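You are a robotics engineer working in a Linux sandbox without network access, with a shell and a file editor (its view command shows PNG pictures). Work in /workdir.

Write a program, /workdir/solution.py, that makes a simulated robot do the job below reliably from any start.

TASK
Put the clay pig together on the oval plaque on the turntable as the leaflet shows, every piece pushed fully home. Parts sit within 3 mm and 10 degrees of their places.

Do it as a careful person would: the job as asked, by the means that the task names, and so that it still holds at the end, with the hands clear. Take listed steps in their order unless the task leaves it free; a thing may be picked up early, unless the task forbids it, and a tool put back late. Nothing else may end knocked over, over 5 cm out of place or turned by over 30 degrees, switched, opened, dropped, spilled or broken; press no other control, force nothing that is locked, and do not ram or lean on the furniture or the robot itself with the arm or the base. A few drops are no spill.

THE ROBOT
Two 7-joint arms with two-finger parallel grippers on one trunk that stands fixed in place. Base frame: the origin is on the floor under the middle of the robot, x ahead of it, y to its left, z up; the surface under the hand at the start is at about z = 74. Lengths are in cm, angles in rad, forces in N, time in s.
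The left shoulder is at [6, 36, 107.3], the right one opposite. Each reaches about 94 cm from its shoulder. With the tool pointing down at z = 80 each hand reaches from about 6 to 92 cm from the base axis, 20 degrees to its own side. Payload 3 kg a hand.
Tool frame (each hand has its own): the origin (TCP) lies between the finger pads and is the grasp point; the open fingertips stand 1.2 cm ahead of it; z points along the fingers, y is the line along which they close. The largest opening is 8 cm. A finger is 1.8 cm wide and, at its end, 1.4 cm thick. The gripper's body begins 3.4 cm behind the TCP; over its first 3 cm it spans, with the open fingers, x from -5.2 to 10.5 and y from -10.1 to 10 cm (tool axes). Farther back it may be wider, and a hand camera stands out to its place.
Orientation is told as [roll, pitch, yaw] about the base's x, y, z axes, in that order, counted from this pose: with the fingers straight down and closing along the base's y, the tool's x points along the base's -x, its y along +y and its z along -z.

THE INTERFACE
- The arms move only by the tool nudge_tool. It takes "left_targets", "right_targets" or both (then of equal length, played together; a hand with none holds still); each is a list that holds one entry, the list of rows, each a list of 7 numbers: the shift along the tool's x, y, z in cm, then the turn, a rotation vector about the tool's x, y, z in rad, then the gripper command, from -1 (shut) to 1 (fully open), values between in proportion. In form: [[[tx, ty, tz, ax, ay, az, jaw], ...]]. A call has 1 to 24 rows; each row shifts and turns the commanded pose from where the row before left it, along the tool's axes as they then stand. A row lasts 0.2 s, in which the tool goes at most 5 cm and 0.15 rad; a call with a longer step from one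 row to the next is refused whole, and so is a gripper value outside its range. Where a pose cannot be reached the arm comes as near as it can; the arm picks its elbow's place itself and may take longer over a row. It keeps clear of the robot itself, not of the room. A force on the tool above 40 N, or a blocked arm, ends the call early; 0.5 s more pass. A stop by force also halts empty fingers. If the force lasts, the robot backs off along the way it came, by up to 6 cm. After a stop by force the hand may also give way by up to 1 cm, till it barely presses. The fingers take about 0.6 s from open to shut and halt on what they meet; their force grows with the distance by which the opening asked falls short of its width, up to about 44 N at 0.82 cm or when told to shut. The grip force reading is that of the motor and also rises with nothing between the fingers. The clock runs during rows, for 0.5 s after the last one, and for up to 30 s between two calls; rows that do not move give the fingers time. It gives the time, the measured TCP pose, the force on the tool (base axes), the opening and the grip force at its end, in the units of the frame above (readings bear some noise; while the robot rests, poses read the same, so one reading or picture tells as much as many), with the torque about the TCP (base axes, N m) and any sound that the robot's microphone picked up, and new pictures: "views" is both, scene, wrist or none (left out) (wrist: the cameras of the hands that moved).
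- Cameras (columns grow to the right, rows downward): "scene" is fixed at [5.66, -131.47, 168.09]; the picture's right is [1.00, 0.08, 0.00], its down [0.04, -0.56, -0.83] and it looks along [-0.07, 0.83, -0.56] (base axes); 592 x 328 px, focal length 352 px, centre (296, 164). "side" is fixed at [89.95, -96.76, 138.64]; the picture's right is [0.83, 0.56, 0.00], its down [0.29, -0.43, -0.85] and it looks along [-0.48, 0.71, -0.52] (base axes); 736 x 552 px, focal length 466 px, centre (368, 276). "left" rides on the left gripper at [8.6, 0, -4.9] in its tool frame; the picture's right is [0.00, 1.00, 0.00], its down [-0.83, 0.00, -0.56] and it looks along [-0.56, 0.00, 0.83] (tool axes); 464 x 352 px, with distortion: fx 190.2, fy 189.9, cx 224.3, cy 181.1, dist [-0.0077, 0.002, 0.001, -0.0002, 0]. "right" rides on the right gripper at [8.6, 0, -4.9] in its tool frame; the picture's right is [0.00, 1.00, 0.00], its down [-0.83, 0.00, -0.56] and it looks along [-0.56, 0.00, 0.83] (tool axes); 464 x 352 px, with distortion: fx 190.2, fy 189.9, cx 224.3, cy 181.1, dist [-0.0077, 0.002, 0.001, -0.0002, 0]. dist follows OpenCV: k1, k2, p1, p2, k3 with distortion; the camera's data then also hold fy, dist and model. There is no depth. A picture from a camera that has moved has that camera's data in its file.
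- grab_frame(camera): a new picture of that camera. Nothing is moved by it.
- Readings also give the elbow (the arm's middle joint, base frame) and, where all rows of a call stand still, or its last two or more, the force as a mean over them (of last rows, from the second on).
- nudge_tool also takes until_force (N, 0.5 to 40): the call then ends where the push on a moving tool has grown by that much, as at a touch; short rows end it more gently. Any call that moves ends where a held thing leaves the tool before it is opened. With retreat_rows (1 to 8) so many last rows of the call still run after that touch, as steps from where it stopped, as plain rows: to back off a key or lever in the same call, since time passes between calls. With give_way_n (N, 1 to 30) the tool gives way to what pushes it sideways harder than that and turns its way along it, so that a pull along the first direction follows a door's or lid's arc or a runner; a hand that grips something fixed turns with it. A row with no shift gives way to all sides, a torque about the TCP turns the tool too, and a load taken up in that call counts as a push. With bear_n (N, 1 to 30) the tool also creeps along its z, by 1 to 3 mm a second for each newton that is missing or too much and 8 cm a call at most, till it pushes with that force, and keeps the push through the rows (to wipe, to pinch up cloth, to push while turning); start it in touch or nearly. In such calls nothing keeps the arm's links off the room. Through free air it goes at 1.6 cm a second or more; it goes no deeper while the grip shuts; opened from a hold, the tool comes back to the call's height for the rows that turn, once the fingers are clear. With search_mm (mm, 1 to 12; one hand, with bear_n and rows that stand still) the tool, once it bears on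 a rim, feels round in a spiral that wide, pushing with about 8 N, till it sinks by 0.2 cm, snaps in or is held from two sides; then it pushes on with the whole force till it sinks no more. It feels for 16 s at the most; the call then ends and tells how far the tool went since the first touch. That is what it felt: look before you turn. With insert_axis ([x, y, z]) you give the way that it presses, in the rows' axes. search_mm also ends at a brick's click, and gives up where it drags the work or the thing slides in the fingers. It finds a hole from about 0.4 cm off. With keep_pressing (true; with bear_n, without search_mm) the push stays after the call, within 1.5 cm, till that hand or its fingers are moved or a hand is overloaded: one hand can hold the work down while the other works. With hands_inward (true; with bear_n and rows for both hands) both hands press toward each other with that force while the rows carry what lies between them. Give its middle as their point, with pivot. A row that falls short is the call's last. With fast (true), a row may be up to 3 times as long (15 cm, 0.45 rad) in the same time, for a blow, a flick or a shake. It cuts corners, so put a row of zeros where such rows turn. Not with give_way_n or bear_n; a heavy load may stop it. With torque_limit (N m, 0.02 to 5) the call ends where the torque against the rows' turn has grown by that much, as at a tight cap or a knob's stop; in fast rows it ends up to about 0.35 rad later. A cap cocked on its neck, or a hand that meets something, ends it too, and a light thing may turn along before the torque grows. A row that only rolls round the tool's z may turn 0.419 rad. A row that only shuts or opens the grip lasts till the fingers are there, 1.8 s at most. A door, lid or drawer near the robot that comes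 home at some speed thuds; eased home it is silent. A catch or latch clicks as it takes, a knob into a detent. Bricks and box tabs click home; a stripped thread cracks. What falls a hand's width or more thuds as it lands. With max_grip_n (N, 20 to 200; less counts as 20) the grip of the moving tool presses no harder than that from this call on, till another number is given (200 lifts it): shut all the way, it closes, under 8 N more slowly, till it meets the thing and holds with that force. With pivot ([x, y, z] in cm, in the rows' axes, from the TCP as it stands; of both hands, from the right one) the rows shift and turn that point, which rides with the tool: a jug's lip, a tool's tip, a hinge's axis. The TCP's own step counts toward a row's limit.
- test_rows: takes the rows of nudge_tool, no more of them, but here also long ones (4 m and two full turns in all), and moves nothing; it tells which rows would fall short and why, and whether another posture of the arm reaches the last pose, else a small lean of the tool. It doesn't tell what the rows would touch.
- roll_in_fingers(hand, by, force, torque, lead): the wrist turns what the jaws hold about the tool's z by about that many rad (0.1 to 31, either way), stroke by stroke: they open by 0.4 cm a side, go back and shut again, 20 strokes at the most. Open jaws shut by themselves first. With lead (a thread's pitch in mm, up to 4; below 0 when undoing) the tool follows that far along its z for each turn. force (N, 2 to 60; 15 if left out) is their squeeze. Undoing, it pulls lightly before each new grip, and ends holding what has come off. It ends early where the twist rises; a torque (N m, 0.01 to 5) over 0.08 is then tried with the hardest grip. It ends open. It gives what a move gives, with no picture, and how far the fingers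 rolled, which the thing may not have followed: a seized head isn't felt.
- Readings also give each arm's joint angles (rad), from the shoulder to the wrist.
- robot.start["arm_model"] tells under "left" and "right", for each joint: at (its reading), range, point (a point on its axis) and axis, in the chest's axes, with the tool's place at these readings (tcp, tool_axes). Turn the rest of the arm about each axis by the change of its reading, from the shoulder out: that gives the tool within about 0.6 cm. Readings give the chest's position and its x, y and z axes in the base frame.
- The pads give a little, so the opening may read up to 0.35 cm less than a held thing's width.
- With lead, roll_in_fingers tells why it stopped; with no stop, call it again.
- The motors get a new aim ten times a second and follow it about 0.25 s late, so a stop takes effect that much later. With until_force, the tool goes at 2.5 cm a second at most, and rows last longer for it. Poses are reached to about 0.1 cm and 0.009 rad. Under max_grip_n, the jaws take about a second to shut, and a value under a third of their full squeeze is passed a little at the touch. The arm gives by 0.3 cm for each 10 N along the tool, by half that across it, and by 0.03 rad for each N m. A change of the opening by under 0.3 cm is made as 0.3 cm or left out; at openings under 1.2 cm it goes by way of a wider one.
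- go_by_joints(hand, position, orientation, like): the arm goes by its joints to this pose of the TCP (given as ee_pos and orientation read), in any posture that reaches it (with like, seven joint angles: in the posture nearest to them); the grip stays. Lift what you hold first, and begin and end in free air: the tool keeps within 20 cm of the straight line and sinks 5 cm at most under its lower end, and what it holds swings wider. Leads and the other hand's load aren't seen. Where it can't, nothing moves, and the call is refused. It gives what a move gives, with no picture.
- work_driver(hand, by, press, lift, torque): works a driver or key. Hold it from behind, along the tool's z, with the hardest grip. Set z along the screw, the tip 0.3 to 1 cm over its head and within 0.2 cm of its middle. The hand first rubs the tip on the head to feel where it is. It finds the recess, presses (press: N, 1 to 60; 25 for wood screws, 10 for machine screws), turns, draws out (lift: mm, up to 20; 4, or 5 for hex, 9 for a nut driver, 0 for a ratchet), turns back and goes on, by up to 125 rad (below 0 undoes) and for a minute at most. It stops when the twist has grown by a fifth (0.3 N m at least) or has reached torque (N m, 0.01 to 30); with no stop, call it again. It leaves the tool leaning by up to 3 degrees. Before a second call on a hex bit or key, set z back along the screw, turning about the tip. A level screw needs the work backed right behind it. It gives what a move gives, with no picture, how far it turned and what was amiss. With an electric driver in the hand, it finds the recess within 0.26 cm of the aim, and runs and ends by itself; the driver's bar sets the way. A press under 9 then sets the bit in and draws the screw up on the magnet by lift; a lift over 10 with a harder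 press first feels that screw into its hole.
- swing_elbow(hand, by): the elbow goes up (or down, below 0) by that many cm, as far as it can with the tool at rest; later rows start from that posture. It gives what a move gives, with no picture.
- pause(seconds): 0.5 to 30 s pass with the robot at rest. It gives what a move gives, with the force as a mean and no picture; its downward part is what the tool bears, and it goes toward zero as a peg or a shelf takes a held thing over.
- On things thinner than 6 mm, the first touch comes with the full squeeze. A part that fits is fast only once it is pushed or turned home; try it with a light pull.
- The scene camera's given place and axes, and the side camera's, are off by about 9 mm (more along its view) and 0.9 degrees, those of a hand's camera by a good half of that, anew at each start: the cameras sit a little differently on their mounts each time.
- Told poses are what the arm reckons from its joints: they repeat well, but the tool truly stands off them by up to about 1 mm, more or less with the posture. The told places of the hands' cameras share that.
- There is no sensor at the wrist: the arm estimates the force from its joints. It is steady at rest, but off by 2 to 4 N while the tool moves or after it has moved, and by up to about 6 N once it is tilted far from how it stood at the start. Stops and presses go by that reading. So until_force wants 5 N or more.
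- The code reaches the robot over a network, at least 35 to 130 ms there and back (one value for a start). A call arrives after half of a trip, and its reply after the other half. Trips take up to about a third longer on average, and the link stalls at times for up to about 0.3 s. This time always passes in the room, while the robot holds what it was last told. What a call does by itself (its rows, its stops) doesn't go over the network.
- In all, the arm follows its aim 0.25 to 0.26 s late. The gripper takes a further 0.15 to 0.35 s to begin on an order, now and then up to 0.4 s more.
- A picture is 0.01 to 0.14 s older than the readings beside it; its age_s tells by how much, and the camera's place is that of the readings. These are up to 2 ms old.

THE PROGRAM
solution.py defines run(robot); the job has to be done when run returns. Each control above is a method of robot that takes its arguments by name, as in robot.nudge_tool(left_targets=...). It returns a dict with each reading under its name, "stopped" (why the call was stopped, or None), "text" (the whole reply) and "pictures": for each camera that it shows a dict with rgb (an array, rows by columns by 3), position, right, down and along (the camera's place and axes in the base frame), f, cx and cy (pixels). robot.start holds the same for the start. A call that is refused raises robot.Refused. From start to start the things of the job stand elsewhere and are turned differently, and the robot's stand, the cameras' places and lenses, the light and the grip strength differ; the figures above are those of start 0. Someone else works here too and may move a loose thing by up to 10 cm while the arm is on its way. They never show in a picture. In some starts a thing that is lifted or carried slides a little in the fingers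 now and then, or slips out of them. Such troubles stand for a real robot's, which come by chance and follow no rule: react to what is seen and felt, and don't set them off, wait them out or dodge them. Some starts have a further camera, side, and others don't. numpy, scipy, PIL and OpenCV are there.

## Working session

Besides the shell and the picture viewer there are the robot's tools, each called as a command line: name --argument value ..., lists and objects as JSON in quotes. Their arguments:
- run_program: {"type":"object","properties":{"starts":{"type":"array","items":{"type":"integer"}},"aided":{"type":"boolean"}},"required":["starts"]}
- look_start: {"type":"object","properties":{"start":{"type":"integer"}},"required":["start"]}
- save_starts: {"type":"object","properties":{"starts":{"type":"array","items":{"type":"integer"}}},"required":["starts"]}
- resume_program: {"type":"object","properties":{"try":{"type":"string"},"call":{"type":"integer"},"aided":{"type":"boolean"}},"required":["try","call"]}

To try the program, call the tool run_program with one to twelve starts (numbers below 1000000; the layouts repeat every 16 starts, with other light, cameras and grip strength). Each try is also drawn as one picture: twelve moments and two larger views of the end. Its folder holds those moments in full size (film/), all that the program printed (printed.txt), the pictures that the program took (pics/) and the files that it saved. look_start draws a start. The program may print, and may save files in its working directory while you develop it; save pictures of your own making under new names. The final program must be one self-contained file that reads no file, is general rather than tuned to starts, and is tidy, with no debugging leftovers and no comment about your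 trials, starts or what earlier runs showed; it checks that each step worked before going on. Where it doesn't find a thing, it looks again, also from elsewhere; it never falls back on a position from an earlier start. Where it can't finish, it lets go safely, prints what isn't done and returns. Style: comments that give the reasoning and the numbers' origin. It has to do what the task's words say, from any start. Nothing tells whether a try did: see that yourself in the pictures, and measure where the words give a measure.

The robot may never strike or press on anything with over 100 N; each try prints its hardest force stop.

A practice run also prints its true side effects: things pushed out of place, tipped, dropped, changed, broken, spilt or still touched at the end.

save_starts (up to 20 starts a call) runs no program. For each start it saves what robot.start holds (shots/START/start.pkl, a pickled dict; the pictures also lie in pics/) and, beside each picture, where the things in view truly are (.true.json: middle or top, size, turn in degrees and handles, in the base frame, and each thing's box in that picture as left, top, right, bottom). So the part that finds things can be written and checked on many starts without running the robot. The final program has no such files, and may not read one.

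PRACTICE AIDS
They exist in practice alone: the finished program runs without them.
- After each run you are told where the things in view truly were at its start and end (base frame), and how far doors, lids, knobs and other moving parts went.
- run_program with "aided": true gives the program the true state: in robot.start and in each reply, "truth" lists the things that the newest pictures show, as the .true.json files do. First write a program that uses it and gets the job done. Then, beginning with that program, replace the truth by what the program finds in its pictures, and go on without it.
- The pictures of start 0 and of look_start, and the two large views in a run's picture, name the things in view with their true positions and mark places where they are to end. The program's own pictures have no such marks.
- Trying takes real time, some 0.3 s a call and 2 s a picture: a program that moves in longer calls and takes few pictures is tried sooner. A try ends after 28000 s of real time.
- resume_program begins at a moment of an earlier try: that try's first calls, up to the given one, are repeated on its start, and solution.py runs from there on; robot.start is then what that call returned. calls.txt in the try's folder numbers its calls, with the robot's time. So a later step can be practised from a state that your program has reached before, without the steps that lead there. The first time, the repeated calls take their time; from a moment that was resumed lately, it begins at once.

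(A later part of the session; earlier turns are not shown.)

```bash
cd /workdir && cat src/f_room.py src/g_rig.py
```

```text
# ----------------------------------------------------------------------------------------------
# What the arms have to keep clear of
# ----------------------------------------------------------------------------------------------
TABLE_Z, BOARD_Z, BLOCK_Z, PLATE_Z = 74.0, 74.9, 76.7, 80.9
BOARD_HALF = np.array([16.0, 45.0])         # the ware board, with the turntable in its middle
PLATE_RADIUS, PLATE_THICKNESS, FOOT_RADIUS = 14.0, 1.2, 9.0
BLOCK_HALF = 8.5
BLOCK_HOLES = [(x, y) for x in (-6, 6) for y in (-6, 0, 6)] + [(0, 0)]
WALL_Y = 61.0                               # from the turntable's middle
LEAFLET_SIZE, LEAFLET_SLOPE = (42.0, 29.7), 60 * DEG    # an A3 sheet
TABLE_FRONT, TABLE_BACK, TABLE_END = -20.5, 36.0, -55.0     # the part of it that is in reach

# The origins lie in the middles of the plate's and the block's tops and of the leaflet's lower edge.
# Solids of the colour "vague" only hide things: the turntable's foot and the leaflet's stand.
SHAPES["turntable"] = [Solid(lathe([(-PLATE_THICKNESS, PLATE_RADIUS), (0, PLATE_RADIUS)], sides=72), "white"),
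                       Solid(lathe([(BOARD_Z - PLATE_Z, FOOT_RADIUS), (-PLATE_THICKNESS, FOOT_RADIUS)]), "vague")]
SHAPES["block"] = ([Solid(box((-BLOCK_HALF, -BLOCK_HALF, BOARD_Z - BLOCK_Z), (BLOCK_HALF, BLOCK_HALF, 0)), "wood")]
                   + [mark(pose(at=(x, y, 0)), HOLE_RADIUS) for x, y in BLOCK_HOLES])
SHAPES["leaflet"] = [Solid(box((0, y, low), (0.1, y + LEAFLET_SIZE[0] / 3, high)), "paper")
                     for y in LEAFLET_SIZE[0] * (np.arange(3) / 3 - 0.5)
                     for low, high in ((0, 10), (10, LEAFLET_SIZE[1]))]
SHAPES["leaflet"].append(Solid([(x, y * LEAFLET_SIZE[0], z) for y in (-0.5, 0.5)
                                for x, z in ((0.2, 0), (0.2, LEAFLET_SIZE[1]), (19, 11))], "vague"))

# Boxes (low and high corner) in the tool's frame; those of the palm have 3 mm to spare. A finger's
# y counts from its pad, and it thickens from 1.4 cm at the tip to 2.6 cm at the root.
FINGER = np.array([[(-0.9, 0, 0.2), (0.9, 1.6, 1.2)], [(-0.95, 0, -1.4), (0.95, 2.1, 0.2)],
                   [(-1.1, 0, -3.4), (1.1, 2.7, -1.4)]], np.float32)
PALM = np.array([[(-2.4, -10.6, -5.5), (2.4, 10.6, -3.15)], [(-3.0, -10.6, -8), (3.0, 10.6, -5.5)],
                 [(-3.5, -10.6, -12.6), (3.5, 10.6, -8)], [(-5.5, -2.2, -9.8), (-2, 2.2, -4.2)],
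                 [(6.9, -2.2, -8.9), (11.5, 2.2, -4.7)], [(3, -1.2, -10.6), (7.5, 1.2, -6.8)]], np.float32)
# Balls (x, y, z, radius) round the right arm, in the four frames of Arm.links. The left is its mirror image.
ARM_BALLS = [np.array(balls, float) for balls in (
    [(0, 5.5, 0, 6.3), (0, -5.5, 0, 6.3), (-6, 0, 5, 6.5), (-8.25, 0, 11, 6.2), (-8.25, 0, 17, 6)],
    [(0, 5, -17, 5), (0, 8, -11, 4), (0, 9, -6, 4), (0, 8.2, 0, 5.5), (0, 2, 0, 5.6)],
    [(-8.8, 0, -3.5, 5.2), (-8.8, 0, 2, 5.2), (-4, 0, 0, 5.8)],
    [(0, 0, -14, 4.6), (0, -6, -13, 3.0), (0, 6, -13, 3.0)])]
BALL_RADII = np.concatenate(ARM_BALLS)[:, 3] + 1.0
SHAPES["finger"] = [Solid(box(low - 0.1, high + 0.1), "vague") for low, high in FINGER]
SHAPES["gripper"] = [Solid(box(low, high), "vague") for low, high in PALM]
SHAPES["palm"] = SHAPES["gripper"][:1]      # all that its own camera can see of it


def gripper_at(tool, gap, body="gripper"):
    return [thing_at(body, tool)] + [thing_at("finger", tool @ pose(about(2, a)) @ pose(at=gap / 2 * EY))
                                     for a in (0, np.pi)]


def box_skin(boxes, spacing):
    points = []
    for low, high in boxes:
        axes = [np.linspace(a, b, int((b - a) / spacing) + 2) for a, b in zip(low, high)]
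        grid = np.stack(np.meshgrid(*axes), -1).reshape(-1, 3)
        points.append(grid[np.any(np.isclose(grid, low) | np.isclose(grid, high), 1)])
    return np.concatenate(points).astype(np.float32)


FINGER_SKIN, PALM_SKIN = box_skin(FINGER, 1.0), box_skin(PALM, 2.2)


def gripper_skin(gap):
    finger = FINGER_SKIN + np.float32([0, gap / 2, 0])
    return np.r_[finger, finger * np.float32([1, -1, 1]), PALM_SKIN]


def outside_box(x, y, z, low, high):
    """How far points lie outside a box, along the axis on which they are farthest out."""
    return np.maximum(np.maximum(np.maximum(low[0] - x, x - high[0]), np.maximum(low[1] - y, y - high[1])),
                      np.maximum(low[2] - z, z - high[2]))


def outside_gripper(points, gap, fingers=True):
    """The same for the whole gripper, of points in the tool's frame."""
    x, y, z = points[..., 0], np.abs(points[..., 1]), points[..., 2]
    boxes = list(PALM) + list(FINGER + np.float32([0, gap / 2, 0])) * fingers
    return np.minimum.reduce([outside_box(x, y, z, *corners) for corners in boxes])


def arm_balls(arm, q):
    return np.concatenate([place(frame, balls[:, :3] * (1, arm.sign[0], 1))
                           for frame, balls in zip(arm.links(q), ARM_BALLS)], -2)


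def skin(thing):
    """Points on the thing, in its own frame."""
    return np.concatenate([solid.skin for solid in thing.solids if solid.colour != "dark"])


def clearance_to(thing, tools, gap, fingers=True, enough=2.0):
    """For each tool pose how far the gripper stays from the thing, up to enough."""
    points, out = skin(thing), np.full(len(tools), enough)
    centre = (points.min(0) + points.max(0)) / 2
    local = (inverse(tools) @ thing.T).astype(np.float32)
    rough = outside_gripper(place(local, centre), gap, fingers) - np.linalg.norm(points - centre, axis=1).max()
    near = np.flatnonzero(rough < enough)
    for some in np.array_split(near, len(near) * len(points) // 100000 + 1) if len(near) else ():
        out[some] = np.minimum(outside_gripper(place(local[some], points), gap, fingers).min(1), enough)
    return out


class Room:
    """The furniture and the kit."""

    def __init__(self, turntable, block, leaflet, plaque):
        self.turntable, self.block, self.leaflet, self.plaque = turntable, block, leaflet, plaque
        self.centre = turntable.T[:2, 3].copy()     # of the board: where the turntable stood at first
        self.built, self.loose = [], []

    def slide_turntable(self, by):
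        for thing in [self.turntable, self.plaque] + self.built:
            thing.T = shifted(thing.T, by)

    def beyond_plate(self, points):
        """How far the points lie outside the plate's rim, seen from above."""
        x, y = np.float32(self.turntable.T[:2, 3])
        return np.hypot(points[..., 0] - x, points[..., 1] - y) - PLATE_RADIUS

    def furniture(self):
        return [self.turntable, self.block, self.leaflet]

    def things(self):
        return [self.plaque] + self.built + self.loose

    def floor(self, points, inset=0.0):
        """The height of the top that lies under the points, of which each counts that much smaller."""
        flat = points[..., :2] - self.centre
        on_block = np.abs(place(inverse(self.block.T), points)[..., :2]).max(-1) < BLOCK_HALF - inset
        return np.where(on_block, BLOCK_Z, np.where(np.all(np.abs(flat) < BOARD_HALF - inset, -1), BOARD_Z, TABLE_Z))

    def on_table(self, points):
        x, y = np.moveaxis(points[..., :2] - self.centre, -1, 0)
        return (x > TABLE_FRONT) & (x < TABLE_BACK) & (y > TABLE_END) & (y < WALL_Y)

    def distance(self, points):
        """How far the points are from the furniture."""
        x, y, z = np.moveaxis(points, -1, 0)
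        beyond = self.beyond_plate(points)
        half = LEAFLET_SIZE[0] / 2 + 0.5        # the leaflet and its stand, with 0.5 cm to spare
        boxes = [(np.eye(4), np.r_[self.centre - BOARD_HALF, 0], np.r_[self.centre + BOARD_HALF, BOARD_Z]),
                 (self.block.T, (-BLOCK_HALF, -BLOCK_HALF, -9), (BLOCK_HALF, BLOCK_HALF, 0)),
                 (self.leaflet.T, (-0.5, -half, -1), (25, half, LEAFLET_SIZE[1] + 0.5))]
        return np.minimum.reduce(
            [z - TABLE_Z, np.float32(self.centre[1] + WALL_Y) - y,
             np.maximum(beyond - 0.2, np.abs(z - PLATE_Z + PLATE_THICKNESS / 2) - PLATE_THICKNESS / 2),
             np.maximum(beyond + PLATE_RADIUS - FOOT_RADIUS, z - PLATE_Z)]
            + [outside_box(*np.moveaxis(place(inverse(T).astype(np.float32), points), -1, 0),
                           np.float32(low), np.float32(high)) for T, low, high in boxes])

    def clearance(self, tools, gap, but=(), floor=-np.inf):
        """For each tool pose how far the gripper stays from everything; poses that fall under floor
        are not looked at further."""
        points, out = gripper_skin(gap), np.zeros(len(tools))
        for i in range(0, len(tools), 200):
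            out[i:i + 200] = self.distance(place(tools[i:i + 200].astype(np.float32), points)).min(1)
        for thing in self.things():
            alive = out > floor
            if thing not in but and alive.any():
                out[alive] = np.minimum(out[alive], clearance_to(thing, tools[alive], gap))
        return out

    def ball_clearance(self, centres, radii):
        """The same for sets of balls, of which the last axis but one runs through a set."""
        out = self.distance(centres)
        bounds = [place(thing.T, solid.points) for thing in self.things() for solid in thing.solids
                  if solid.colour != "dark"]
        if bounds:
            low, high = np.array([(p.min(0), p.max(0)) for p in bounds]).swapaxes(0, 1)
            beyond = np.maximum(np.maximum(low - centres[..., None, :], centres[..., None, :] - high), 0)
            out = np.minimum(out, np.linalg.norm(beyond, axis=-1).min(-1))
        return (out - radii).min(-1)


# ----------------------------------------------------------------------------------------------
# Moving the arms
# ----------------------------------------------------------------------------------------------
MOST_ROWS, MOST_TURN = 24, 0.12     # of a call and of a row; the interface allows 0.15 rad
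WIDEST = 8.0
PARKED = np.array([38.0, 33.0, 108.0])


class Setback(Exception):
    """A step did not go as planned; the job takes stock and tries again."""


class NoWay(Setback):
    """The arm cannot get there; nothing has been touched."""


def other(hand):
    return HANDS[hand == "left"]


class Rig:
    """The two arms: their readings, their commanded poses and ways that touch nothing."""

    def __init__(self, robot):
        self.robot, self.read = robot, robot.start
        self.arms = {hand: Arm(hand, robot.start) for hand in HANDS}
        self.aim = {hand: self.tool(hand) for hand in HANDS}        # rows count from here
        self.opening = {hand: WIDEST for hand in HANDS}             # as last asked for
        self.load = {hand: None for hand in HANDS}                  # a thing, posed in the tool's frame
        self.room = None

    def tool(self, hand):
        return pose(Rotation.from_euler("xyz", self.read[hand + "_orientation"]).as_matrix() @ TOOL_DOWN,
                    self.read[hand + "_ee_pos"])

    def joints(self, hand):
        return np.array(self.read[hand + "_joint angles"])

    def gap(self, hand):
        return self.read[hand + "_finger_gap"]

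    def force(self, hand):
        return np.array(self.read.get(hand + "_mean force", self.read[hand + "_force"]))

    def apart(self, hand, q, gap, other_q=None, other_gap=None):
        """For each of the postures q how far the arm stays from the other arm."""
        arm, second = self.arms[hand], self.arms[other(hand)]
        other_q = self.joints(other(hand)) if other_q is None else other_q
        other_gap = self.gap(other(hand)) if other_gap is None else other_gap
        mine, theirs = arm_balls(arm, q), arm_balls(second, other_q)
        to_tool, their_tool = inverse(arm.tool(q)), second.tool(other_q)
        return np.minimum.reduce([
            (np.linalg.norm(mine[:, :, None] - theirs, axis=-1) - BALL_RADII[:, None] - BALL_RADII).min((1, 2)),
            (outside_gripper(place(to_tool, theirs), gap) - BALL_RADII).min(1),
            (outside_gripper(place(inverse(their_tool), mine), other_gap) - BALL_RADII).min(1),
            outside_gripper(place(to_tool @ their_tool, gripper_skin(other_gap)), gap).min(1),
            outside_gripper(place(inverse(to_tool @ their_tool), gripper_skin(gap)), other_gap).min(1)])

    def arm_clearance(self, hand, q):
        """How far the arm's links stay from the room, and its forearm from its own gripper."""
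        arm = self.arms[hand]
        balls = arm_balls(arm, q)
        own = outside_gripper(place(inverse(arm.tool(q)), balls[:, :8]), WIDEST) - BALL_RADII[:8]
        return np.minimum(self.room.ball_clearance(balls, BALL_RADII), own.min(1) + 1)

    def clearance(self, hand, q):
        tools, load = self.arms[hand].tool(q), self.load[hand]
        out = np.minimum.reduce([self.room.clearance(tools, self.gap(hand)), self.arm_clearance(hand, q) + 1,
                                 self.apart(hand, q, self.gap(hand))])
        if load is not None:
            out = np.minimum(out, self.room.ball_clearance(place(tools @ load.T, skin(load)[::5]), 0))
        return out

    def postures(self, hand, T, near=None):
        """The postures for a tool pose in which the arm is clear of the room, best first."""
        arm = self.arms[hand]
        q = arm.postures(T)
        near = self.joints(hand) if near is None else near
        if not len(q):
            return q
        room = self.arm_clearance(hand, q)
        order = np.argsort(arm.awkwardness(q) + 0.04 * np.sum((q - near) ** 2, 1) + 0.6 * np.exp(-np.abs(room)))
        return q[order[room[order] > 0]]

    def way(self, hand, goal):
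        """Postures on a free way to the goal, straight in the joints between them; None without one.
        The ways that are tried lead by poses drawn back from, or lifted over, the two ends."""
        arm, start = self.arms[hand], self.joints(hand)
        least = np.minimum(1.8, self.clearance(hand, np.array([start, goal])) - 0.25)

        def free(a, b):
            travel = np.linalg.norm(np.diff(arm.tool(np.linspace(a, b, 9))[:, :3, 3], axis=0), axis=1).sum()
            q = np.linspace(a, b, int((travel + 14 * np.abs(b - a).max()) / 2.0) + 3)[1:-1]
            # Next to an end that is itself near to something, the way may be as near.
            need = np.minimum.reduce([low + 0.5 * np.abs(q - end).max(1) / 0.15 for low, end in zip(least, (start, goal))]
                                     + [np.full(len(q), 1.6)])
            return all(np.all(self.clearance(hand, q[i::4]) > need[i::4]) for i in range(min(4, len(q))))

        if free(start, goal):
            return [goal]
        nodes = [start, goal]
        for end in (start, goal):
            T = arm.tool(end)
            for by in (8 * EZ - 4 * T[:3, 2], (108 - T[2, 3]) * EZ, 14 * EZ + 12 * arm.side * EY - 8 * EX):
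                q = arm.postures(shifted(T, by))
                nodes += list(q[np.argsort(np.sum((q - end) ** 2, 1))[:1]])
        for roll in (start[6], goal[6]):
            nodes.append(np.r_[0, -0.35, 0, 2.25, 0, 1.2, roll])
        verdicts, dice = {(0, 1): False}, np.random.default_rng(0)
        for _ in range(4):
            cost = np.abs(np.array(nodes)[:, None] - nodes).max(-1) + 0.5
            while True:
                for (i, j), verdict in verdicts.items():
                    cost[i, j] = cost[j, i] = cost[i, j] if verdict else np.inf
                length, before = shortest_path(cost, indices=0, return_predecessors=True)
                if np.isinf(length[1]):
                    break
                chain = [1]
                while chain[0]:
                    chain.insert(0, before[chain[0]])
                for link in zip(chain, chain[1:]):
                    if link not in verdicts:
                        verdicts[link] = free(nodes[link[0]], nodes[link[1]])
                    if not verdicts[link]:
                        break
                else:
                    return [nodes[i] for i in chain[1:]]
            # No luck so far: some postures at random near those that are known.
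            more = np.array(nodes)[dice.integers(len(nodes), size=60)] + dice.normal(0, 0.25, (60, 7))
            more = more[np.all((more > arm.low + JOINT_MARGIN) & (more < arm.high - JOINT_MARGIN), 1)]
            nodes += list(more[self.clearance(hand, more) > 1.8][:6])
        return None

    def go(self, hand, T, q=None):
        """Takes the tool to the pose T by a free way, in the posture q or else the best one."""
        choice = self.postures(hand, T) if q is None else q[None]
        choice = choice[self.apart(hand, choice, self.gap(hand)) > 0.5] if len(choice) else choice
        way = self.way(hand, choice[0]) if len(choice) else None
        if way is None:
            raise NoWay("there is no free way")
        for node in way:
            start = self.joints(hand)
            # In hops, so that the robot has no cause to choose a way of its own.
            for hop in np.linspace(start, node, int(np.abs(node - start).max() / 1.6) + 2)[1:]:
                self.hop(hand, T if np.allclose(hop, way[-1]) else self.arms[hand].tool(hop), hop)

    def park(self, hand):
        """Takes the hand up and back to its own side, out of the other one's way."""
        T = pose(TOOL_DOWN, PARKED * [1, self.arms[hand].side, 1])
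        if np.linalg.norm(self.tool(hand)[:3, 3] - T[:3, 3]) > 1:
            self.go(hand, T)

    def hop(self, hand, T, q):
        angles = Rotation.from_matrix(T[:3, :3] @ TOOL_DOWN).as_euler("xyz")
        try:
            self.read = self.robot.go_by_joints(hand=hand, position=T[:3, 3].tolist(),
                                                orientation=angles.tolist(), like=q.tolist())
        except self.robot.Refused as refusal:
            raise NoWay(f"the robot refused a move: {refusal}")
        self.aim[hand] = self.tool(hand) if self.read["stopped"] else T
        if self.read["stopped"]:
            raise Setback(self.read["stopped"])

    def play(self, hand, rows, end, **options):
        """One call of rows, after which the commanded pose is end unless the call was stopped."""
        rows = np.c_[rows, np.full(len(rows), self.opening[hand] / 4 - 1)]
        self.read = self.robot.nudge_tool(**{hand + "_targets": [rows.tolist()]}, **options)
        self.aim[hand] = self.tool(hand) if self.read["stopped"] or "bear_n" in options else end
        return not self.read["stopped"]

    def glide(self, hand, *poses, pace=2.5, **options):
        """Straight moves through the poses, pace cm to a row. Tells whether they ran to their end."""
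        run = [self.aim[hand]]
        for T in poses:
            count = max(np.linalg.norm(T[:3, 3] - run[-1][:3, 3]) / pace, turn_between(run[-1], T) / MOST_TURN)
            run += list(blend(run[-1], T, np.linspace(0, 1, int(count) + 2)[1:]))
        for i in range(0, len(run) - 1, MOST_ROWS):
            some = np.array(run[i:i + MOST_ROWS + 1])
            steps = inverse(some[:-1]) @ some[1:]
            if not self.play(hand, np.c_[steps[:, :3, 3], turn_vector(steps[:, :3, :3])], some[-1], **options):
                return False
        return True

    def stand(self, hand, rows=1, **options):
        return self.play(hand, np.zeros((rows, 6)), self.aim[hand], **options)

    def jaws(self, hand, opening, **options):
        self.opening[hand] = float(np.clip(opening, 0, WIDEST))
        self.stand(hand, **options)
```

```bash
cd /workdir && cat src/h_plan.py
```

```text
# ----------------------------------------------------------------------------------------------
# Choosing grips
# ----------------------------------------------------------------------------------------------
PAD_MIDDLE = 0.35           # along the tool's z: a pad runs from 0.5 cm behind the TCP to the tip
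SLACKS = (1.6, 0.7)         # how much wider than a part the fingers open: with room, and without
PUSH_OPENING = 5.0          # two fingers that far apart push the plate without spinning it
PUSH_PLAY = 0.6             # between them and its rim as they come down
STAND_OFF = 2.0             # from a seat's entry to the first touch
LET_GO = 0.8                # and how much wider to let go of it


@dataclass
class Reach:
    """A tool pose, the pose from which a straight move leads there, and the posture at that one."""
    T: np.ndarray
    entry: np.ndarray
    q: np.ndarray
    opening: float
    run: np.ndarray         # the postures on the way in
    cost: float


def grip_styles(upright, contacts, leans):
    """Grips from tool axes [azimuth] and the points midway between the two contacts. A style is a
    lean about the closing line and the spot on the pads that meets the contacts. Returns the tool's
    poses [style, azimuth] and a cost to each style that grows as the spot nears the pad's edge."""
    spots = [(0, PAD_MIDDLE), (0, 0.62), (0, 0.8), (0.3, 0.62), (-0.3, 0.62), (0.52, 0.82), (-0.52, 0.82)]
    lean, u, w = np.array([(a * DEG, *spot) for a in leans for spot in spots]).T
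    rot = upright @ about(1, lean)[:, None]
    tools = pose(rot, contacts - (rot @ np.c_[u, 0 * u, w][:, None, :, None])[..., 0])
    edge = np.minimum(0.9 - np.abs(u), 1.2 - w)
    return tools, (4 * (0.85 - edge) + 0.5 * np.abs(lean) + np.abs(u))[:, None]


def square_grips(kind):
    """Grips for fitting a part, in its own frame: the fingers close across its axis, at its waist.
    Returns the tool's poses [style, azimuth], the width at each azimuth and the costs."""
    size = KINDS[kind]
    azimuths = np.arange(0, 360, 10 if size.width == size.depth else 90) * DEG      # an oval only square
    leans = np.arange(-60, 61, 7.5) if size.width > 5 else np.arange(-172.5, 181, 7.5)
    tools, cost = grip_styles(about(2, azimuths + np.pi / 2) @ TOOL_DOWN, size.waist * EZ, leans)
    widths = np.hypot(size.width * np.cos(azimuths), size.depth * np.sin(azimuths))
    return tools, widths, cost + (widths > size.width + 0.1) * 2.0


def carrying_grips(part):
    """Grips that only have to carry a part, in the base frame: any two opposite spots of its clay, or
    of the whole of it, will do if the line between them is within the pads' friction (25 degrees)."""
    azimuth, slope = grid(np.arange(0, 360, 10), [0, -20, 20]).T * DEG
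    upright = np.tile(about(2, azimuth) @ about(0, slope) @ TOOL_DOWN, (2, 1, 1))
    closing, ends = upright[:, :, 1], []
    whole = place(part.T, np.concatenate([solid.points for solid in part.solids]))
    for sign in (1, -1):
        along = sign * closing @ whole.T
        along[:len(slope), len(part.solids[0].points):] = -np.inf
        weights = np.exp((along - along.max(1, keepdims=True)) / 0.02)
        ends.append(weights @ whole / weights.sum(1, keepdims=True))
    skew = angle_between(ends[0] - ends[1], closing)
    keep = skew < 25 * DEG
    keep[len(slope):] &= np.linalg.norm(np.subtract(*np.split(ends[0] - ends[1], 2)), axis=1) > 0.1
    first, second = ends[0][keep], ends[1][keep]
    tools, cost = grip_styles(upright[keep], (first + second) / 2, np.arange(-45, 46, 9))
    widths = np.ceil(np.sum((first - second) * closing[keep], 1) * 10) / 10
    # Taken end to end, a part tends to swing round till it lies across the fingers.
    cost = cost + 5 * skew[keep] + 3 * np.abs(np.tile(slope, 2)[keep]) + 2.5 * (widths - widths.min())
    for end in (first, second):
        x, _, z = np.moveaxis((inverse(tools) @ np.c_[end, np.ones(len(end))][..., None])[..., :3, 0], -1, 0)
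        cost[(np.abs(x) > 0.8) | (z > 1.05) | (z < -0.4)] = np.inf
    for column, width in enumerate(widths):         # nor may the dowel be in the fingers' way
        cost[clearance_to(part, tools[:, column], width + 0.3) < 0, column] = np.inf
    return tools, widths, cost


def tightness(clearance):
    """The cost of passing that near to something."""
    return np.where(clearance > 0.05, 4 * np.exp(-np.maximum(clearance, 0) / 0.35), np.inf)


def clearances(room, tools, gaps, but=()):
    """Room.clearance for a table of poses with an opening to each column."""
    out = np.zeros(tools.shape[:2])
    for gap in np.unique(gaps.round(2)):
        columns = gaps.round(2) == gap
        some = tools[:, columns].reshape(-1, 4, 4)
        rough = room.distance(place(some, gripper_skin(gap)[::23])).min(1)
        rough[rough > 0] = room.clearance(some[rough > 0], gap, but, floor=0)
        out[:, columns] = rough.reshape(len(tools), -1)
    return out


def posture_costs(arm, tools, wanted):
    """How awkward the best posture is for each of the wanted poses; infinite for the rest."""
    out = np.full(wanted.shape, np.inf)
    for index in zip(*np.nonzero(wanted)):
        q = arm.postures(tools[index], 40)
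        if len(q):
            out[index] = arm.awkwardness(q).min()
    return out


def find_reach(rig, hand, T, ways, opening, but=()):
    """The best way in to the pose T, of the given shifts from it; None if none is free."""
    arm, shares = rig.arms[hand], np.array([1, 0.7, 0.4, 0.2, 0])[:, None]
    lines = [pose(T[:3, :3], T[:3, 3] + shares * by) for by in ways]
    room = np.array([rig.room.clearance(line, opening, but) for line in lines])
    costs = tightness(room).mean(1) + tightness(room[:, 0] - 0.6)
    for i in np.argsort(costs)[:np.isfinite(costs).sum()]:
        choice = rig.postures(hand, lines[i][0])
        for q in choice[::max(1, len(choice) // 8)][:5]:
            run = arm.follow(q, lines[i])
            if run is not None and rig.arm_clearance(hand, run).min() > 0:
                return Reach(T, lines[i][0], q, opening, run, costs[i] + arm.awkwardness(run).max())
    return None


def ways_from_table(T):
    """Up, back along the fingers, between these two, or along the pads."""
    back, along = -T[:3, 2], T[:3, 0]
    return [5.5 * unit(by) for by in (EZ, back, EZ + back, back + 0.5 * along, back - 0.5 * along) if unit(by)[2] > 0.4]


def pick_costs(room, part, tools, widths):
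    """For a table of grips on a part that lies in the room: their costs, and how wide to open."""
    by_slack = np.array([tightness(clearances(room, tools, widths + slack, [part])) + 0.8 * i
                         for i, slack in enumerate(SLACKS)])
    return by_slack.min(0), np.minimum(widths + np.take(SLACKS, by_slack.argmin(0)), WIDEST)


@dataclass
class Plan:
    hand: str
    part: Thing
    pick: Reach
    seat: Reach
    width: float
    cost: float


def plan_move(rig, part, goal, hands=HANDS):
    """The cheapest way to pick the part up and set it down at the goal with one grip, or None."""
    size, room = KINDS[part.kind], rig.room
    grips, widths, grip_cost = square_grips(part.kind)
    picks, seats = part.T @ grips, goal @ grips
    seat_cost = tightness(clearances(room, seats, widths + LET_GO, [part]))
    pick_cost, openings = pick_costs(room, part, picks, widths)
    pick_cost += grip_cost
    # From one azimuth at the pick, the part's symmetry leads to these at the seat.
    count = len(widths)
    offsets = np.arange(0, count, count // (size.turns or count))
    partners = (np.arange(count)[:, None] + offsets) % count
    seat_wanted = np.isfinite(seat_cost) & np.isfinite(pick_cost)[:, partners].any(2)
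    pick_wanted = np.isfinite(pick_cost) & np.isfinite(seat_cost)[:, partners].any(2)
    options = []
    for hand in hands:
        first = pick_cost + posture_costs(rig.arms[hand], picks, pick_wanted)
        second = seat_cost + posture_costs(rig.arms[hand], seats, seat_wanted)
        total = first[:, :, None] + second[:, partners]
        options += [(total[s, a, k], hand, s, a, partners[a, k]) for s, a, k in np.argwhere(np.isfinite(total))]
    best, picked, seated = None, {}, {}
    for rough, hand, s, a, b in sorted(options):
        if best is not None and (rough > best.cost or len(picked) + len(seated) > 40):
            break
        if (hand, s, a) not in picked:
            picked[hand, s, a] = find_reach(rig, hand, picks[s, a], ways_from_table(picks[s, a]), openings[s, a], [part])
        if picked[hand, s, a] and (hand, s, b) not in seated:
            seated[hand, s, b] = find_reach(rig, hand, seats[s, b], [(size.stroke + STAND_OFF) * goal[:3, 2]],
                                            widths[b] + LET_GO, [part])
        pick, seat = picked[hand, s, a], seated.get((hand, s, b))
        if pick and seat:
            cost = max(rough, pick.cost + seat.cost + pick_cost[s, a] + seat_cost[s, b])
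            if best is None or cost < best.cost:
                best = Plan(hand, part, pick, seat, widths[a], cost)
    return best


def plan_seat(rig, hand, goal):
    """The best way to the goal for the part that the hand holds, as it now lies in the fingers."""
    load, opening = rig.load[hand], rig.gap(hand) + LET_GO
    size, ways = KINDS[load.kind], []
    tools = (goal @ pose(about(2, np.linspace(0, 2 * np.pi, size.turns or 36, endpoint=False))) @ inverse(load.T))[None]
    costs = tightness(clearances(rig.room, tools, np.full(tools.shape[1], opening)))
    costs = (costs + posture_costs(rig.arms[hand], tools, np.isfinite(costs)) + 0.3 * turn_between(tools, rig.tool(hand)))[0]
    for i in np.argsort(costs)[:np.isfinite(costs).sum()]:
        reach = find_reach(rig, hand, tools[0, i], [(size.stroke + STAND_OFF) * goal[:3, 2]], opening)
        ways += [(reach.cost + costs[i], reach)] if reach else []
        if len(ways) > 3:
            break
    return min(ways, key=lambda way: way[0])[1] if ways else None


def unhandiness(kind, rot):
    """How far parts with these axes are from lying in the handiest way; an ear also has to lie flat."""
    size = KINDS[kind]
    off = np.abs(np.arccos(np.clip(rot[..., 2, 2], -1, 1)) - size.tilts[0] * DEG)
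    return off + (size.width > size.depth) * np.abs(np.arcsin(np.clip(rot[..., 2, 0], -1, 1)))


def free_spots(room, part):
    """Level places on the table, the board or the block with room all round, and their costs."""
    spots = grid(np.arange(TABLE_FRONT + 9, TABLE_BACK - 9, 2.0), np.arange(TABLE_END + 9, 44, 2.0), [0])
    spots[:, :2] += room.centre
    spots[:, 2] = room.floor(spots)
    spots = spots[(room.floor(spots, 4) == room.floor(spots, -4)) & (room.distance(spots + 6 * EZ) > 4.5)]
    gaps = [room.beyond_plate(spots) - 2]
    gaps += [np.linalg.norm(spots - middle(thing), axis=1) - thing.solids[0].radius
             for thing in room.loose if thing is not part]
    gap = np.min(gaps, 0) - part.solids[0].radius
    return spots[gap > 2], (6 * np.exp(-gap / 3) + np.linalg.norm(spots - middle(part), axis=1) / 15)[gap > 2]


def settled(room, kind, T):
    """A part that is let go in the pose T, once it has tipped into its handiest way of lying."""
    level, centre = unit(np.cross(EZ, T[:3, 2]) + 1e-6 * EX), SHAPES[kind][0].middle
    rot = turn(level * (KINDS[kind].tilts[0] * DEG - angle_between(T[:3, 2], EZ))) @ T[:3, :3]
    part = thing_at(kind, pose(rot, place(T, centre) - rot @ centre))
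    part.T[2, 3] += room.floor(middle(part)) - place(part.T, skin(part))[:, 2].min()
    return part


def find_rest(rig, hand, part, held, rot, opening, goal=None):
    """A way to put down the part, which has the pose held in the tool's frame, on a free spot, with
    the tool's axes rot but turned about the vertical; if it can be, so that it can go on to the goal."""
    room = rig.room
    spots, costs = free_spots(room, part)
    spots, costs = spots[np.argsort(costs)[:60:3]], np.sort(costs)[:60:3]
    rots = about(2, np.arange(0, 360, 30) * DEG) @ rot
    points = place(pose(rots) @ held, skin(part))
    tools = pose(rots, spots[:, None] - np.c_[points.mean(1)[:, :2], points[..., 2].min(1)])
    costs = costs[:, None] + tightness(clearances(room, tools, np.full(len(rots), opening), [part]))
    costs += posture_costs(rig.arms[hand], tools, np.isfinite(costs))
    first, lies = None, part.T
    for i in np.argsort(costs.min(0))[:np.isfinite(costs).any(0).sum()] if len(spots) else ():
        reach = find_reach(rig, hand, tools[costs[:, i].argmin(), i], [5 * EZ], opening, [part])
        if reach and goal is not None and unhandiness(part.kind, rot @ held[:3, :3]) < 40 * DEG:
            part.T = settled(room, part.kind, reach.T @ held).T
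            first, reach, part.T = first or reach, plan_move(rig, part, goal) and reach, lies
        if reach:
            return reach
    return first


def tippings(kind, tools, held, opening):
    """For grips on a part, which has the poses held in the tools' frames: the tools' axes after the
    turn about the closing line that best lays it on a top, and how unhandy it then is."""
    leans = np.arange(-99, 100, 4.5) * DEG
    rot = tools[:, None, :3, :3] @ about(1, leans)
    points = np.concatenate([solid.points for solid in SHAPES[kind]])[::3]
    lowest = (rot[..., 2, :] @ np.swapaxes(place(held, points), 1, 2)).min(-1)
    room = (rot[..., 2, :] @ gripper_skin(opening).T).min(-1) - lowest
    cost = np.where(room > 0.12, unhandiness(kind, rot @ held[:, None, :3, :3]) + 0.05 * np.abs(leans), np.inf)
    return rot[np.arange(len(rot)), cost.argmin(1)], cost.min(1)


def plan_shift(rig, part, goal=None):
    """A way to move the part to a free spot, turned as far toward its handiest way of lying as the
    hand can turn without touching the top; None if there is none."""
    tools, widths, grip_cost = carrying_grips(part)
    costs, openings = pick_costs(rig.room, part, tools, widths)
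    options = np.argwhere(np.isfinite(costs + grip_cost))
    costs, helds = (costs + grip_cost)[tuple(options.T)], inverse(tools[tuple(options.T)]) @ part.T
    rots = np.zeros((len(options), 3, 3))
    for some in np.array_split(np.arange(len(options)), len(options) // 100 + 1) if len(options) else ():
        rots[some], unhandy = tippings(part.kind, tools[tuple(options[some].T)], helds[some], widths.max() + LET_GO)
        costs[some] += 12 * unhandy
    hands = sorted(HANDS, key=lambda hand: np.linalg.norm(rig.arms[hand].shoulder - middle(part)))
    tries = 0
    for i in np.argsort(costs)[:min(600, np.isfinite(costs).sum())]:
        s, a = options[i]
        for hand in hands:
            if tries < 6 and len(rig.postures(hand, tools[s, a])):
                pick = find_reach(rig, hand, tools[s, a], ways_from_table(tools[s, a]), openings[s, a], [part])
                rest = pick and find_rest(rig, hand, part, helds[i], rots[i], widths[a] + LET_GO, goal)
                tries += bool(pick)
                if rest:
                    return Plan(hand, part, pick, rest, widths[a], costs[i])
    return None


def plan_push(rig, by):
    """A push on the plate's rim that slides the turntable by that much: the hand and its reach."""
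    room, pushes = rig.room, []
    for hand, half_turn, lean in itertools.product(HANDS, (0, np.pi), (0, -13, 13, -26, 26)):
        rot = about(2, np.arctan2(by[1], by[0])) @ about(1, lean * DEG) @ about(2, half_turn) @ TOOL_DOWN
        line = pose(rot, room.turntable.T[:3, 3] - 0.4 * EZ - np.arange(14, 19, 0.1)[:, None] * unit(by))
        T = line[np.argmax(room.clearance(line, PUSH_OPENING) > PUSH_PLAY - 0.2)]
        reach = find_reach(rig, hand, T, [4 * EZ], PUSH_OPENING)
        room.slide_turntable(by)
        run = reach and rig.arms[hand].follow(reach.run[-1], blend(T, shifted(T, by), [0.5, 1]))
        if run is not None and min(room.clearance(shifted(T, by)[None], PUSH_OPENING)[0],
                                   rig.arm_clearance(hand, run[-1:])[0]) > 0.2:
            pushes.append((reach.cost + abs(lean) / 15, hand, reach))
        room.slide_turntable(-by)
    return min(pushes, key=lambda push: push[0])[1:] if pushes else None


def plan_slide(rig, part):
    """The plate overhangs the board, and the palm cannot get down beside it. This finds a slide of the
    turntable that frees the part, leaving its foot on the board and clear of the other things."""
    room, options = rig.room, []
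    for length, direction in itertools.product((4, 7), about(2, np.arange(0, 360, 30) * DEG) @ EX):
        by = np.r_[room.centre - room.turntable.T[:2, 3], 0] + length * direction
        if by @ (middle(part) - room.turntable.T[:3, 3]) > 0 or not plan_push(rig, by):
            continue
        room.slide_turntable(by)
        loose, room.loose = room.loose, [part]
        points = np.concatenate([place(thing.T, skin(thing)) for thing in loose + [room.block]])
        under = room.beyond_plate(points) + (PLATE_RADIUS - FOOT_RADIUS) * (points[:, 2] < PLATE_Z - PLATE_THICKNESS - 0.3)
        plan = under.min() > 1 and plan_shift(rig, part)
        room.loose = loose
        room.slide_turntable(-by)
        options += [(plan.cost + 2 * plan.pick.cost + length / 2, by)] if plan else []
    return min(options, key=lambda option: option[0])[1] if options else None
```

```bash
cd /workdir && cat src/m_job.py src/n_work.py
```

```text
# ----------------------------------------------------------------------------------------------
# Knowing where things are
# ----------------------------------------------------------------------------------------------
ON_A_TOP = belief((2, 2, 0.01), (0.001, 0.001, 0.1))
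LEAFLET_BELIEF = belief((2, 2, 0.2), (0.01, 0.02, 0.1))
GOOD_FIT = 0.45             # the share of a part's outline that lies on edges where it really is
LYING_MOVES = [(0, 0, 0, 0, 0, a * DEG) for a in (15, -15)]


class Lookout:
    def __init__(self, rig):
        self.rig, self.eyes = rig, Eyes(rig)

    def find_furniture(self):
        views = self.eyes.first
        turntable = thing_at("turntable", find_turntable(views)[0])
        block, leaflet, plaque = (thing_at(kind, find(views, turntable)[0]) for kind, find in
                                  (("block", find_block), ("leaflet", find_leaflet), ("plaque", find_plaque)))
        self.eyes.calibrate(views, [turntable, block, leaflet], [belief((2, 2, 0.03), 0.002), ON_A_TOP, LEAFLET_BELIEF],
                            [], (6, 3, 1.5))
        self.room = self.rig.room = Room(turntable, block, leaflet, plaque)

    def floor_cells(self):
        """Points just over the table wherever a part can lie and be got at."""
        cells = grid(np.arange(TABLE_FRONT + 2, 24, 2.5), np.arange(-47.5, 48, 2.5), [BOARD_Z + 0.7])
        cells[:, :2] += self.room.centre
        cells[:, 2] = self.room.floor(cells) + 0.7
        return cells[(self.room.beyond_plate(cells) > -1.5) & (self.room.distance(cells) > 0)]

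    def survey(self):
        """Pictures of the whole table, each hand taking its own side."""
        cells, views = self.floor_cells(), []
        for hand in HANDS:
            side = self.rig.arms[hand].side
            foci = grid([-11, 0, 13], side * np.array([3, 18, 34]), [BOARD_Z]) + np.r_[self.room.centre, 0]
            self.rig.park(other(hand))
            self.eyes.study(hand, cells[side * (cells[:, 1] - self.room.centre[1]) > -1], views, [23], 12.3, foci=foci,
                            floor=PLATE_Z + 2)
        return views

    def settle_furniture(self, views):
        room = self.room
        fixed = [belief((2, 2, 0.01), 0.001), ON_A_TOP]
        self.eyes.calibrate(views, [room.turntable, room.block], fixed, [room.leaflet], (10, 6, 3))
        room.plaque.T = find_plaque(views, room.turntable)[0]
        self.eyes.calibrate(views, [room.turntable, room.block, room.plaque], fixed + [ON_A_TOP], [room.leaflet],
                            (4, 2, 1.5))
        room.centre = room.turntable.T[:2, 3].copy()
        fit([room.leaflet], views, [room.turntable, room.plaque], [LEAFLET_BELIEF], (6, 3, 2))

    def missing(self):
        kinds = [kind for kind, _, _ in STEPS]
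        for thing in self.room.built + self.room.loose + [load for load in self.rig.load.values() if load]:
            kinds.remove(thing.kind)
        return kinds

    def find_parts(self, views, centre=None, radius=None):
        """Adds those of the missing parts that the pictures show, round the centre or anywhere."""
        room = self.room
        low, high = (room.centre + (TABLE_FRONT, TABLE_END), room.centre + (27, 52)) if centre is None else (
            centre[:2] - radius, centre[:2] + radius)
        room.loose += recognise(room, views, self.missing(), np.r_[low, TABLE_Z - 0.2], np.r_[high, 82], list(room.loose))

    def nearer_hand(self, point):
        return min(HANDS, key=lambda hand: np.linalg.norm(self.rig.arms[hand].shoulder - point))

    def search(self, centre, radius):
        """Looks for missing parts round the centre."""
        hand, cells, views = self.nearer_hand(centre), self.floor_cells(), []
        cells = cells[np.linalg.norm((cells - centre)[:, :2], axis=1) < radius]
        if len(cells):
            self.rig.park(other(hand))
            self.eyes.study(hand, cells, views, [16 + radius / 2], 13, most=4, floor=PLATE_Z)
        if len(views) > 1:
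            self.find_parts(views, centre, radius + 3)

    def beside(self, part):
        return [thing for thing in self.room.furniture() + self.room.things() if thing is not part]

    def match(self, part, views):
        """Fits a loose part to pictures. The ways in which it usually lies have a start on the others."""
        usual = lies_as_usual(part)
        share, count = refit(part, views, self.beside(part), resting_belief(usual), LYING_MOVES)
        return share - 0.06 * (not usual), count

    def confirm(self, part, views):
        """A part that is not there any more is struck off."""
        share, count = self.match(part, views)
        if share < GOOD_FIT and count > 25:
            self.room.loose.remove(part)
            raise Setback(f"the {part.kind} is not where it was seen", middle(part))

    def inspect(self, part):
        """A close look at a loose part from two sides, or from more if it does not look as expected."""
        room, centre, views = self.room, middle(part), []
        hand, points = self.nearer_hand(centre), place(part.T, part.solids[0].points[::29])
        distances = np.array([12, 16]) + 1.5 * part.solids[0].radius
        self.rig.park(other(hand))
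        self.eyes.study(hand, points, views, distances, 14.5, [part], most=2)
        if self.match(part, views)[0] < 0.66:
            self.eyes.study(hand, points, views, distances, 17, [part], most=2)
            room.loose.remove(part)
            rivals = recognise(room, views, [part.kind], centre - (4, 4, 3), centre + 4, list(room.loose))
            part.T = max([part] + rivals, key=lambda rival: self.match(rival, views)[0]).T
            room.loose.append(part)
        if part.kind in ("trotter", "snout"):
            if not read_tokens(part, views, self.beside(part)):
                points, normals = tokens(part)
                self.eyes.study(hand, points, views, distances, 8, [part], normals, centre[None], 1, pitches=LOW_PITCHES)
                read_tokens(part, views, self.beside(part))
        self.confirm(part, views)


# ----------------------------------------------------------------------------------------------
# Handling the parts
# ----------------------------------------------------------------------------------------------
TOUCH = 8                   # N: twice what the force reading may be off while the tool moves
STEADY_MOUNTS = belief(0.08, 0.003)     # what is left after calibration: the arms' own 1 mm
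SLIDES = [(x, 0, z, 0, a * DEG, 0) for x, z, a in ((0, 0.5, 0), (0.5, 0, 0), (-0.5, 0, 0), (0, -0.5, 0),
                                                   (0, 0, 20), (0, 0, -20))]
HOME = 0.06                 # a part that stands off its seat by less counts as pushed home


def roll_of(T):
    return np.arctan2(T[1, 0] - T[0, 1], T[0, 0] + T[1, 1])


def turned_like(goal, part):
    """The goal, turned about its axis as near to the part's pose as the part's symmetry allows."""
    roll, turns = roll_of(inverse(goal) @ part.T), KINDS[part.kind].turns
    return goal @ pose(about(2, np.round(roll * turns / (2 * np.pi)) * 2 * np.pi / turns if turns else roll))


class Job(Lookout):
    def goal(self, index):
        _, host, seat = STEPS[index]
        return self.host(index).T @ seat

    def host(self, index):
        return next(thing for thing in [self.room.plaque] + self.room.built if thing.kind == STEPS[index][1])

    def held(self, hand):
        """The hand's load where it now is."""
        load = self.rig.load[hand]
        return thing_at(load.kind, self.rig.tool(hand) @ load.T)

    def fetch(self, plan):
        """Picks a loose part up, and finds how it lies in the fingers."""
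        rig, hand, part, reach = self.rig, plan.hand, plan.part, plan.pick
        rig.park(other(hand))
        rig.jaws(hand, reach.opening)
        rig.go(hand, reach.entry, reach.q)
        grip, seen = inverse(part.T) @ reach.T, part.T
        self.confirm(part, [self.eyes.take(hand)])
        if np.linalg.norm(middle(part) - place(seen, part.solids[0].middle)) > 0.3:
            self.inspected.remove(part)
            raise Setback(f"the {part.kind} has moved a little")
        T, part.T = reach.T, seen
        landed = rig.glide(hand, T, pace=1, until_force=TOUCH)
        if landed:
            rig.jaws(hand, 0)
        self.room.loose.remove(part)
        if not landed or abs(rig.gap(hand) + 0.1 - plan.width) > 0.4:
            rig.jaws(hand, reach.opening)
            rig.glide(hand, reach.entry)
            raise Setback(f"the grip on the {part.kind} failed", middle(part))
        # The fingers draw it to the middle between them, but leave it where it was along them.
        rig.load[hand] = thing_at(part.kind, inverse(rig.tool(hand)) @ part.T)
        rig.load[hand].T[1, 3] = inverse(grip)[1, 3]
        rig.glide(hand, reach.entry, pace=1.5)
        self.gauge_load(hand, [self.eyes.take(hand)], 0.1)

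    def gauge_load(self, hand, views, doubt):
        """Finds how the part lies in the fingers. Doubt scales how far it may be off from what is known;
        it is free to be far off only where that explains the pictures clearly better: then it has slid."""
        rig, part = self.rig, self.held(hand)
        if rig.gap(hand) < 0.5:
            rig.load[hand] = None
            raise Setback(f"the {part.kind} slipped out", middle(part))
        axes, others, slid = rig.tool(hand)[:3, :3], self.beside(part), self.held(hand)
        share, _ = refit(part, views, others, belief((0.06, 0.03, 0.06), (0.015, 0.02, 0.03), axes) / doubt ** 2)
        if share < 0.65 and refit(slid, views, others, belief((0.15, 0.03, 0.15), (0.03, 0.1, 0.06), axes),
                                  SLIDES @ np.kron(np.eye(2), axes).T)[0] > max(share + 0.15, 0.55):
            part = slid
        if doubt >= 1 and part.kind in ("trotter", "snout") and read_tokens(part, views, others):
            refit(part, views, others, belief(0.03, (0.01, 0.01, 0.1), part.T[:3, :3]))
        rig.load[hand].T = inverse(rig.tool(hand)) @ part.T

    def gauge_seat(self, views, index):
        """Where the seat is. The plaque is fitted with all that is on it; then body or head by
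        itself, which has 3 degrees of play on the rod."""
        room, host = self.room, self.host(index)
        others = room.furniture() + [self.held(hand) for hand in HANDS if self.rig.load[hand]]
        found, count = fit([room.plaque], views, others, [belief((0.5, 0.5, 0.002), (0.0005, 0.0005, 0.05))], (8, 4, 2),
                           STEADY_MOUNTS, room.built)[0]
        self.pig_share = found / (count + 10), count
        if host is room.plaque:
            return self.goal(index)
        seen = thing_at(host.kind, host.T)
        fit([seen], views, others + [thing for thing in room.things() if thing is not host],
            [belief(0.05, (0.01, 0.01, 0.03))], (3, 1.5))
        host.T = host.T @ pose(about(2, roll_of(inverse(host.T) @ seen.T)))
        return seen.T @ STEPS[index][2]

    def gauge(self, hand, index, watchers, doubt):
        """The cameras measure the held part against its seat. Returns the seat, turned as the part is
        where that makes no difference, and the part's pose in its frame."""
        views = [self.eyes.take(watcher) for watcher in watchers]
        goal = self.gauge_seat(views, index)
        self.gauge_load(hand, views, doubt)
        goal = turned_like(goal, self.held(hand))
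        return goal, inverse(goal) @ self.held(hand).T

    def line_up(self, hand, index, watchers, goal, off, aside):
        """Brings the held part in line with its seat, 4 mm before the first touch. The arm stops up to
        1 mm short of its aim, so the aim moves by what is missing and not to where the part should be."""
        rig, target = self.rig, pose(at=aside + (KINDS[STEPS[index][0]].stroke + 0.4) * EZ)
        for _ in range(4):
            rig.glide(hand, goal @ target @ inverse(goal @ off) @ rig.aim[hand], pace=0.6, until_force=TOUCH)
            goal, off = self.gauge(hand, index, watchers, 0.4)
            if np.linalg.norm((off - target)[:2, 3]) < 0.07 and turn_between(off, target) < 3 * DEG:
                break
        return goal, off

    def slide_on(self, hand, index, watchers, goal, off, height):
        """Moves the held part along its seat's axis to that height, and measures again."""
        rig = self.rig
        rig.glide(hand, shifted(rig.aim[hand], (height - off[2, 3]) * goal[:3, 2]), pace=0.5, until_force=TOUCH)
        return self.gauge(hand, index, watchers, 0.4)

    def seat(self, hand, index, reach):
        """Puts the held part on its seat while the other hand looks on from the side."""
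        rig, kind, views = self.rig, STEPS[index][0], []
        stroke = KINDS[kind].stroke
        rig.park(other(hand))
        rig.go(hand, reach.entry, reach.q)
        points = place(self.goal(index), lathe([(0.3, 0.6), (stroke + 0.3, 0.6), (stroke + 1.5, 0.8)], sides=4))
        self.eyes.study(other(hand), points, views, np.array([16, 20, 24, 29]) + stroke / 2, 16, most=1,
                        pitches=LOW_PITCHES, busy=reach.run[:-1])
        watchers = [hand] + [other(hand)] * len(views)
        goal, off = self.gauge(hand, index, watchers, 1)
        if turn_between(off, np.eye(4)) > 12 * DEG or np.linalg.norm(off[:2, 3]) > 0.8:
            return
        # A miss is most likely along the sight of the hand's own camera, so further tries lie that way.
        sight = unit((place(inverse(goal) @ rig.tool(hand), self.eyes.mounts[hand][:3, 3]) - off[:3, 3]) * (1, 1, 0))
        for aside in (0, 0, 0.17, -0.17):
            goal, off = self.line_up(hand, index, watchers, goal, off, aside * sight)
            goal, off = self.slide_on(hand, index, watchers, goal, off, stroke - 0.7)
            for _ in range(3):
                if HOME < off[2, 3] < stroke - 0.4:
                    goal, off = self.slide_on(hand, index, watchers, goal, off, -0.06)
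            if off[2, 3] < 2 * HOME and np.linalg.norm(off[:2, 3]) < 0.25:
                return self.let_go(hand, index, watchers, goal)
            goal, off = self.slide_on(hand, index, watchers, goal, off, stroke + 0.8)
        self.regrip = True
        raise Setback(f"the {kind} does not go home")

    def let_go(self, hand, index, watchers, goal):
        rig, kind = self.rig, STEPS[index][0]
        part = thing_at(kind, turned_like(self.goal(index), self.held(hand)))
        rig.jaws(hand, rig.gap(hand) + LET_GO)
        rig.load[hand] = None
        rig.glide(hand, shifted(rig.aim[hand], (KINDS[kind].stroke + STAND_OFF) * goal[:3, 2]), pace=1.5)
        self.room.built.append(part)
        views = [self.eyes.take(watcher) for watcher in watchers]
        goal, seen = self.gauge_seat(views, index), thing_at(kind, part.T)
        self.check = refit(seen, views, self.beside(part), belief(0.15, 0.05)), inverse(turned_like(goal, seen)) @ seen.T

    def lay_down(self, hand, reach):
        """Puts the held part down on a free spot and finds how it has come to rest."""
        rig = self.rig
        rig.go(hand, reach.entry, reach.q)
        self.gauge_load(hand, [self.eyes.take(hand)], 0.1)
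        part = self.held(hand)
        drop = place(part.T, skin(part))[:, 2].min() - self.room.floor(middle(part))
        drop = min(drop, place(rig.tool(hand), gripper_skin(reach.opening))[:, 2].min() - self.room.floor(middle(part)))
        rig.glide(hand, shifted(rig.aim[hand], -drop * EZ), pace=1, until_force=TOUCH)
        rig.jaws(hand, rig.gap(hand) + LET_GO)
        rig.load[hand] = None
        rig.glide(hand, reach.entry)
        self.search(middle(part), 4)

    def push_turntable(self, by):
        rig, room = self.rig, self.room
        hand, reach = plan_push(rig, by) or (None, None)
        if not reach:
            raise Setback("the turntable cannot be pushed")
        rig.park(other(hand))
        rig.jaws(hand, PUSH_OPENING)
        rig.go(hand, reach.entry, reach.q)
        rig.glide(hand, reach.T, pace=1, until_force=TOUCH)
        end = shifted(reach.T, by + PUSH_PLAY * unit(by))
        rig.glide(hand, end, pace=0.4)
        room.slide_turntable(by)
        back = shifted(end, -PUSH_PLAY * unit(by))
        rig.glide(hand, back, shifted(back, 4 * EZ))
        views = []
        self.eyes.study(hand, place(room.turntable.T, lathe([(0, 11)], sides=8)), views, [30], 12, [room.plaque], most=2)
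        fit([room.turntable], views, [room.leaflet, room.plaque] + room.built, [belief((2, 2, 0.01), 0.001)], (12, 6, 3))
        fit([room.plaque], views, room.furniture(), [ON_A_TOP], (12, 6, 3, 2), riders=room.built)

    def make_room(self, parts, goal):
        """None of the parts can go to the goal with one grip: moves one of them, or what is in the way."""
        rig, room = self.rig, self.room
        plan = next(filter(None, (plan_shift(rig, part, goal) for part in parts)), None)
        if not plan:
            loose, room.loose = room.loose, parts[:1]
            hemmed_in, room.loose = plan_shift(rig, parts[0]), loose
            if not hemmed_in:
                by = plan_slide(rig, parts[0])
                if by is None:
                    raise Setback(f"the {parts[0].kind} cannot be got at")
                return self.push_turntable(by)
            near = sorted(loose, key=lambda thing: np.linalg.norm(middle(thing) - middle(parts[0])))[1:4]
            plan = next(filter(None, (plan_shift(rig, thing) for thing in near)), None)
            if not plan:
                raise Setback(f"the {parts[0].kind} is hemmed in")
        self.fetch(plan)
        self.lay_down(plan.hand, plan.seat)

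    def advance(self, index):
        """Does the next thing that the step needs."""
        rig, room, goal = self.rig, self.room, self.goal(index)
        parts = [part for part in room.loose if part.kind == STEPS[index][0]]
        hand = next((hand for hand in HANDS if rig.load[hand]), None)
        if hand:
            load = rig.load[hand]
            reach = load.kind == STEPS[index][0] and not self.regrip and plan_seat(rig, hand, goal)
            if reach:
                return self.seat(hand, index, reach)
            rot = tippings(load.kind, rig.tool(hand)[None], load.T[None], rig.gap(hand) + LET_GO)[0][0]
            reach = find_rest(rig, hand, self.held(hand), load.T, rot, rig.gap(hand) + LET_GO)
            if not reach:
                raise Setback(f"there is no place for the {load.kind}")
            self.regrip = False
            return self.lay_down(hand, reach)
        if not parts:
            return self.find_parts(self.survey())
        for part in parts:
            if part not in self.inspected:
                self.inspect(part)
                self.inspected.append(part)
        plans = list(filter(None, (plan_move(rig, part, goal) for part in parts)))
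        if plans:
            return self.fetch(min(plans, key=lambda plan: plan.cost))
        self.make_room(parts, goal)

    def work(self):
        self.inspected, self.regrip = [], False
        self.find_furniture()
        views = self.eyes.first + self.survey()
        self.settle_furniture(views)
        self.find_parts(views)
        for index in range(len(STEPS)):
            for _ in range(12):
                try:
                    self.advance(index)
                except Setback as setback:
                    print(f"Step {index + 1}: {setback.args[0]}.")
                    if len(setback.args) > 1:
                        self.search(setback.args[1], 11)
                if len(self.room.built) > index:
                    break
            else:
                break
            back = np.r_[self.room.centre - self.room.turntable.T[:2, 3], 0]
            if np.linalg.norm(back) > 1.5:
                self.push_turntable(back)
        for hand in HANDS:
            self.rig.park(hand)
```

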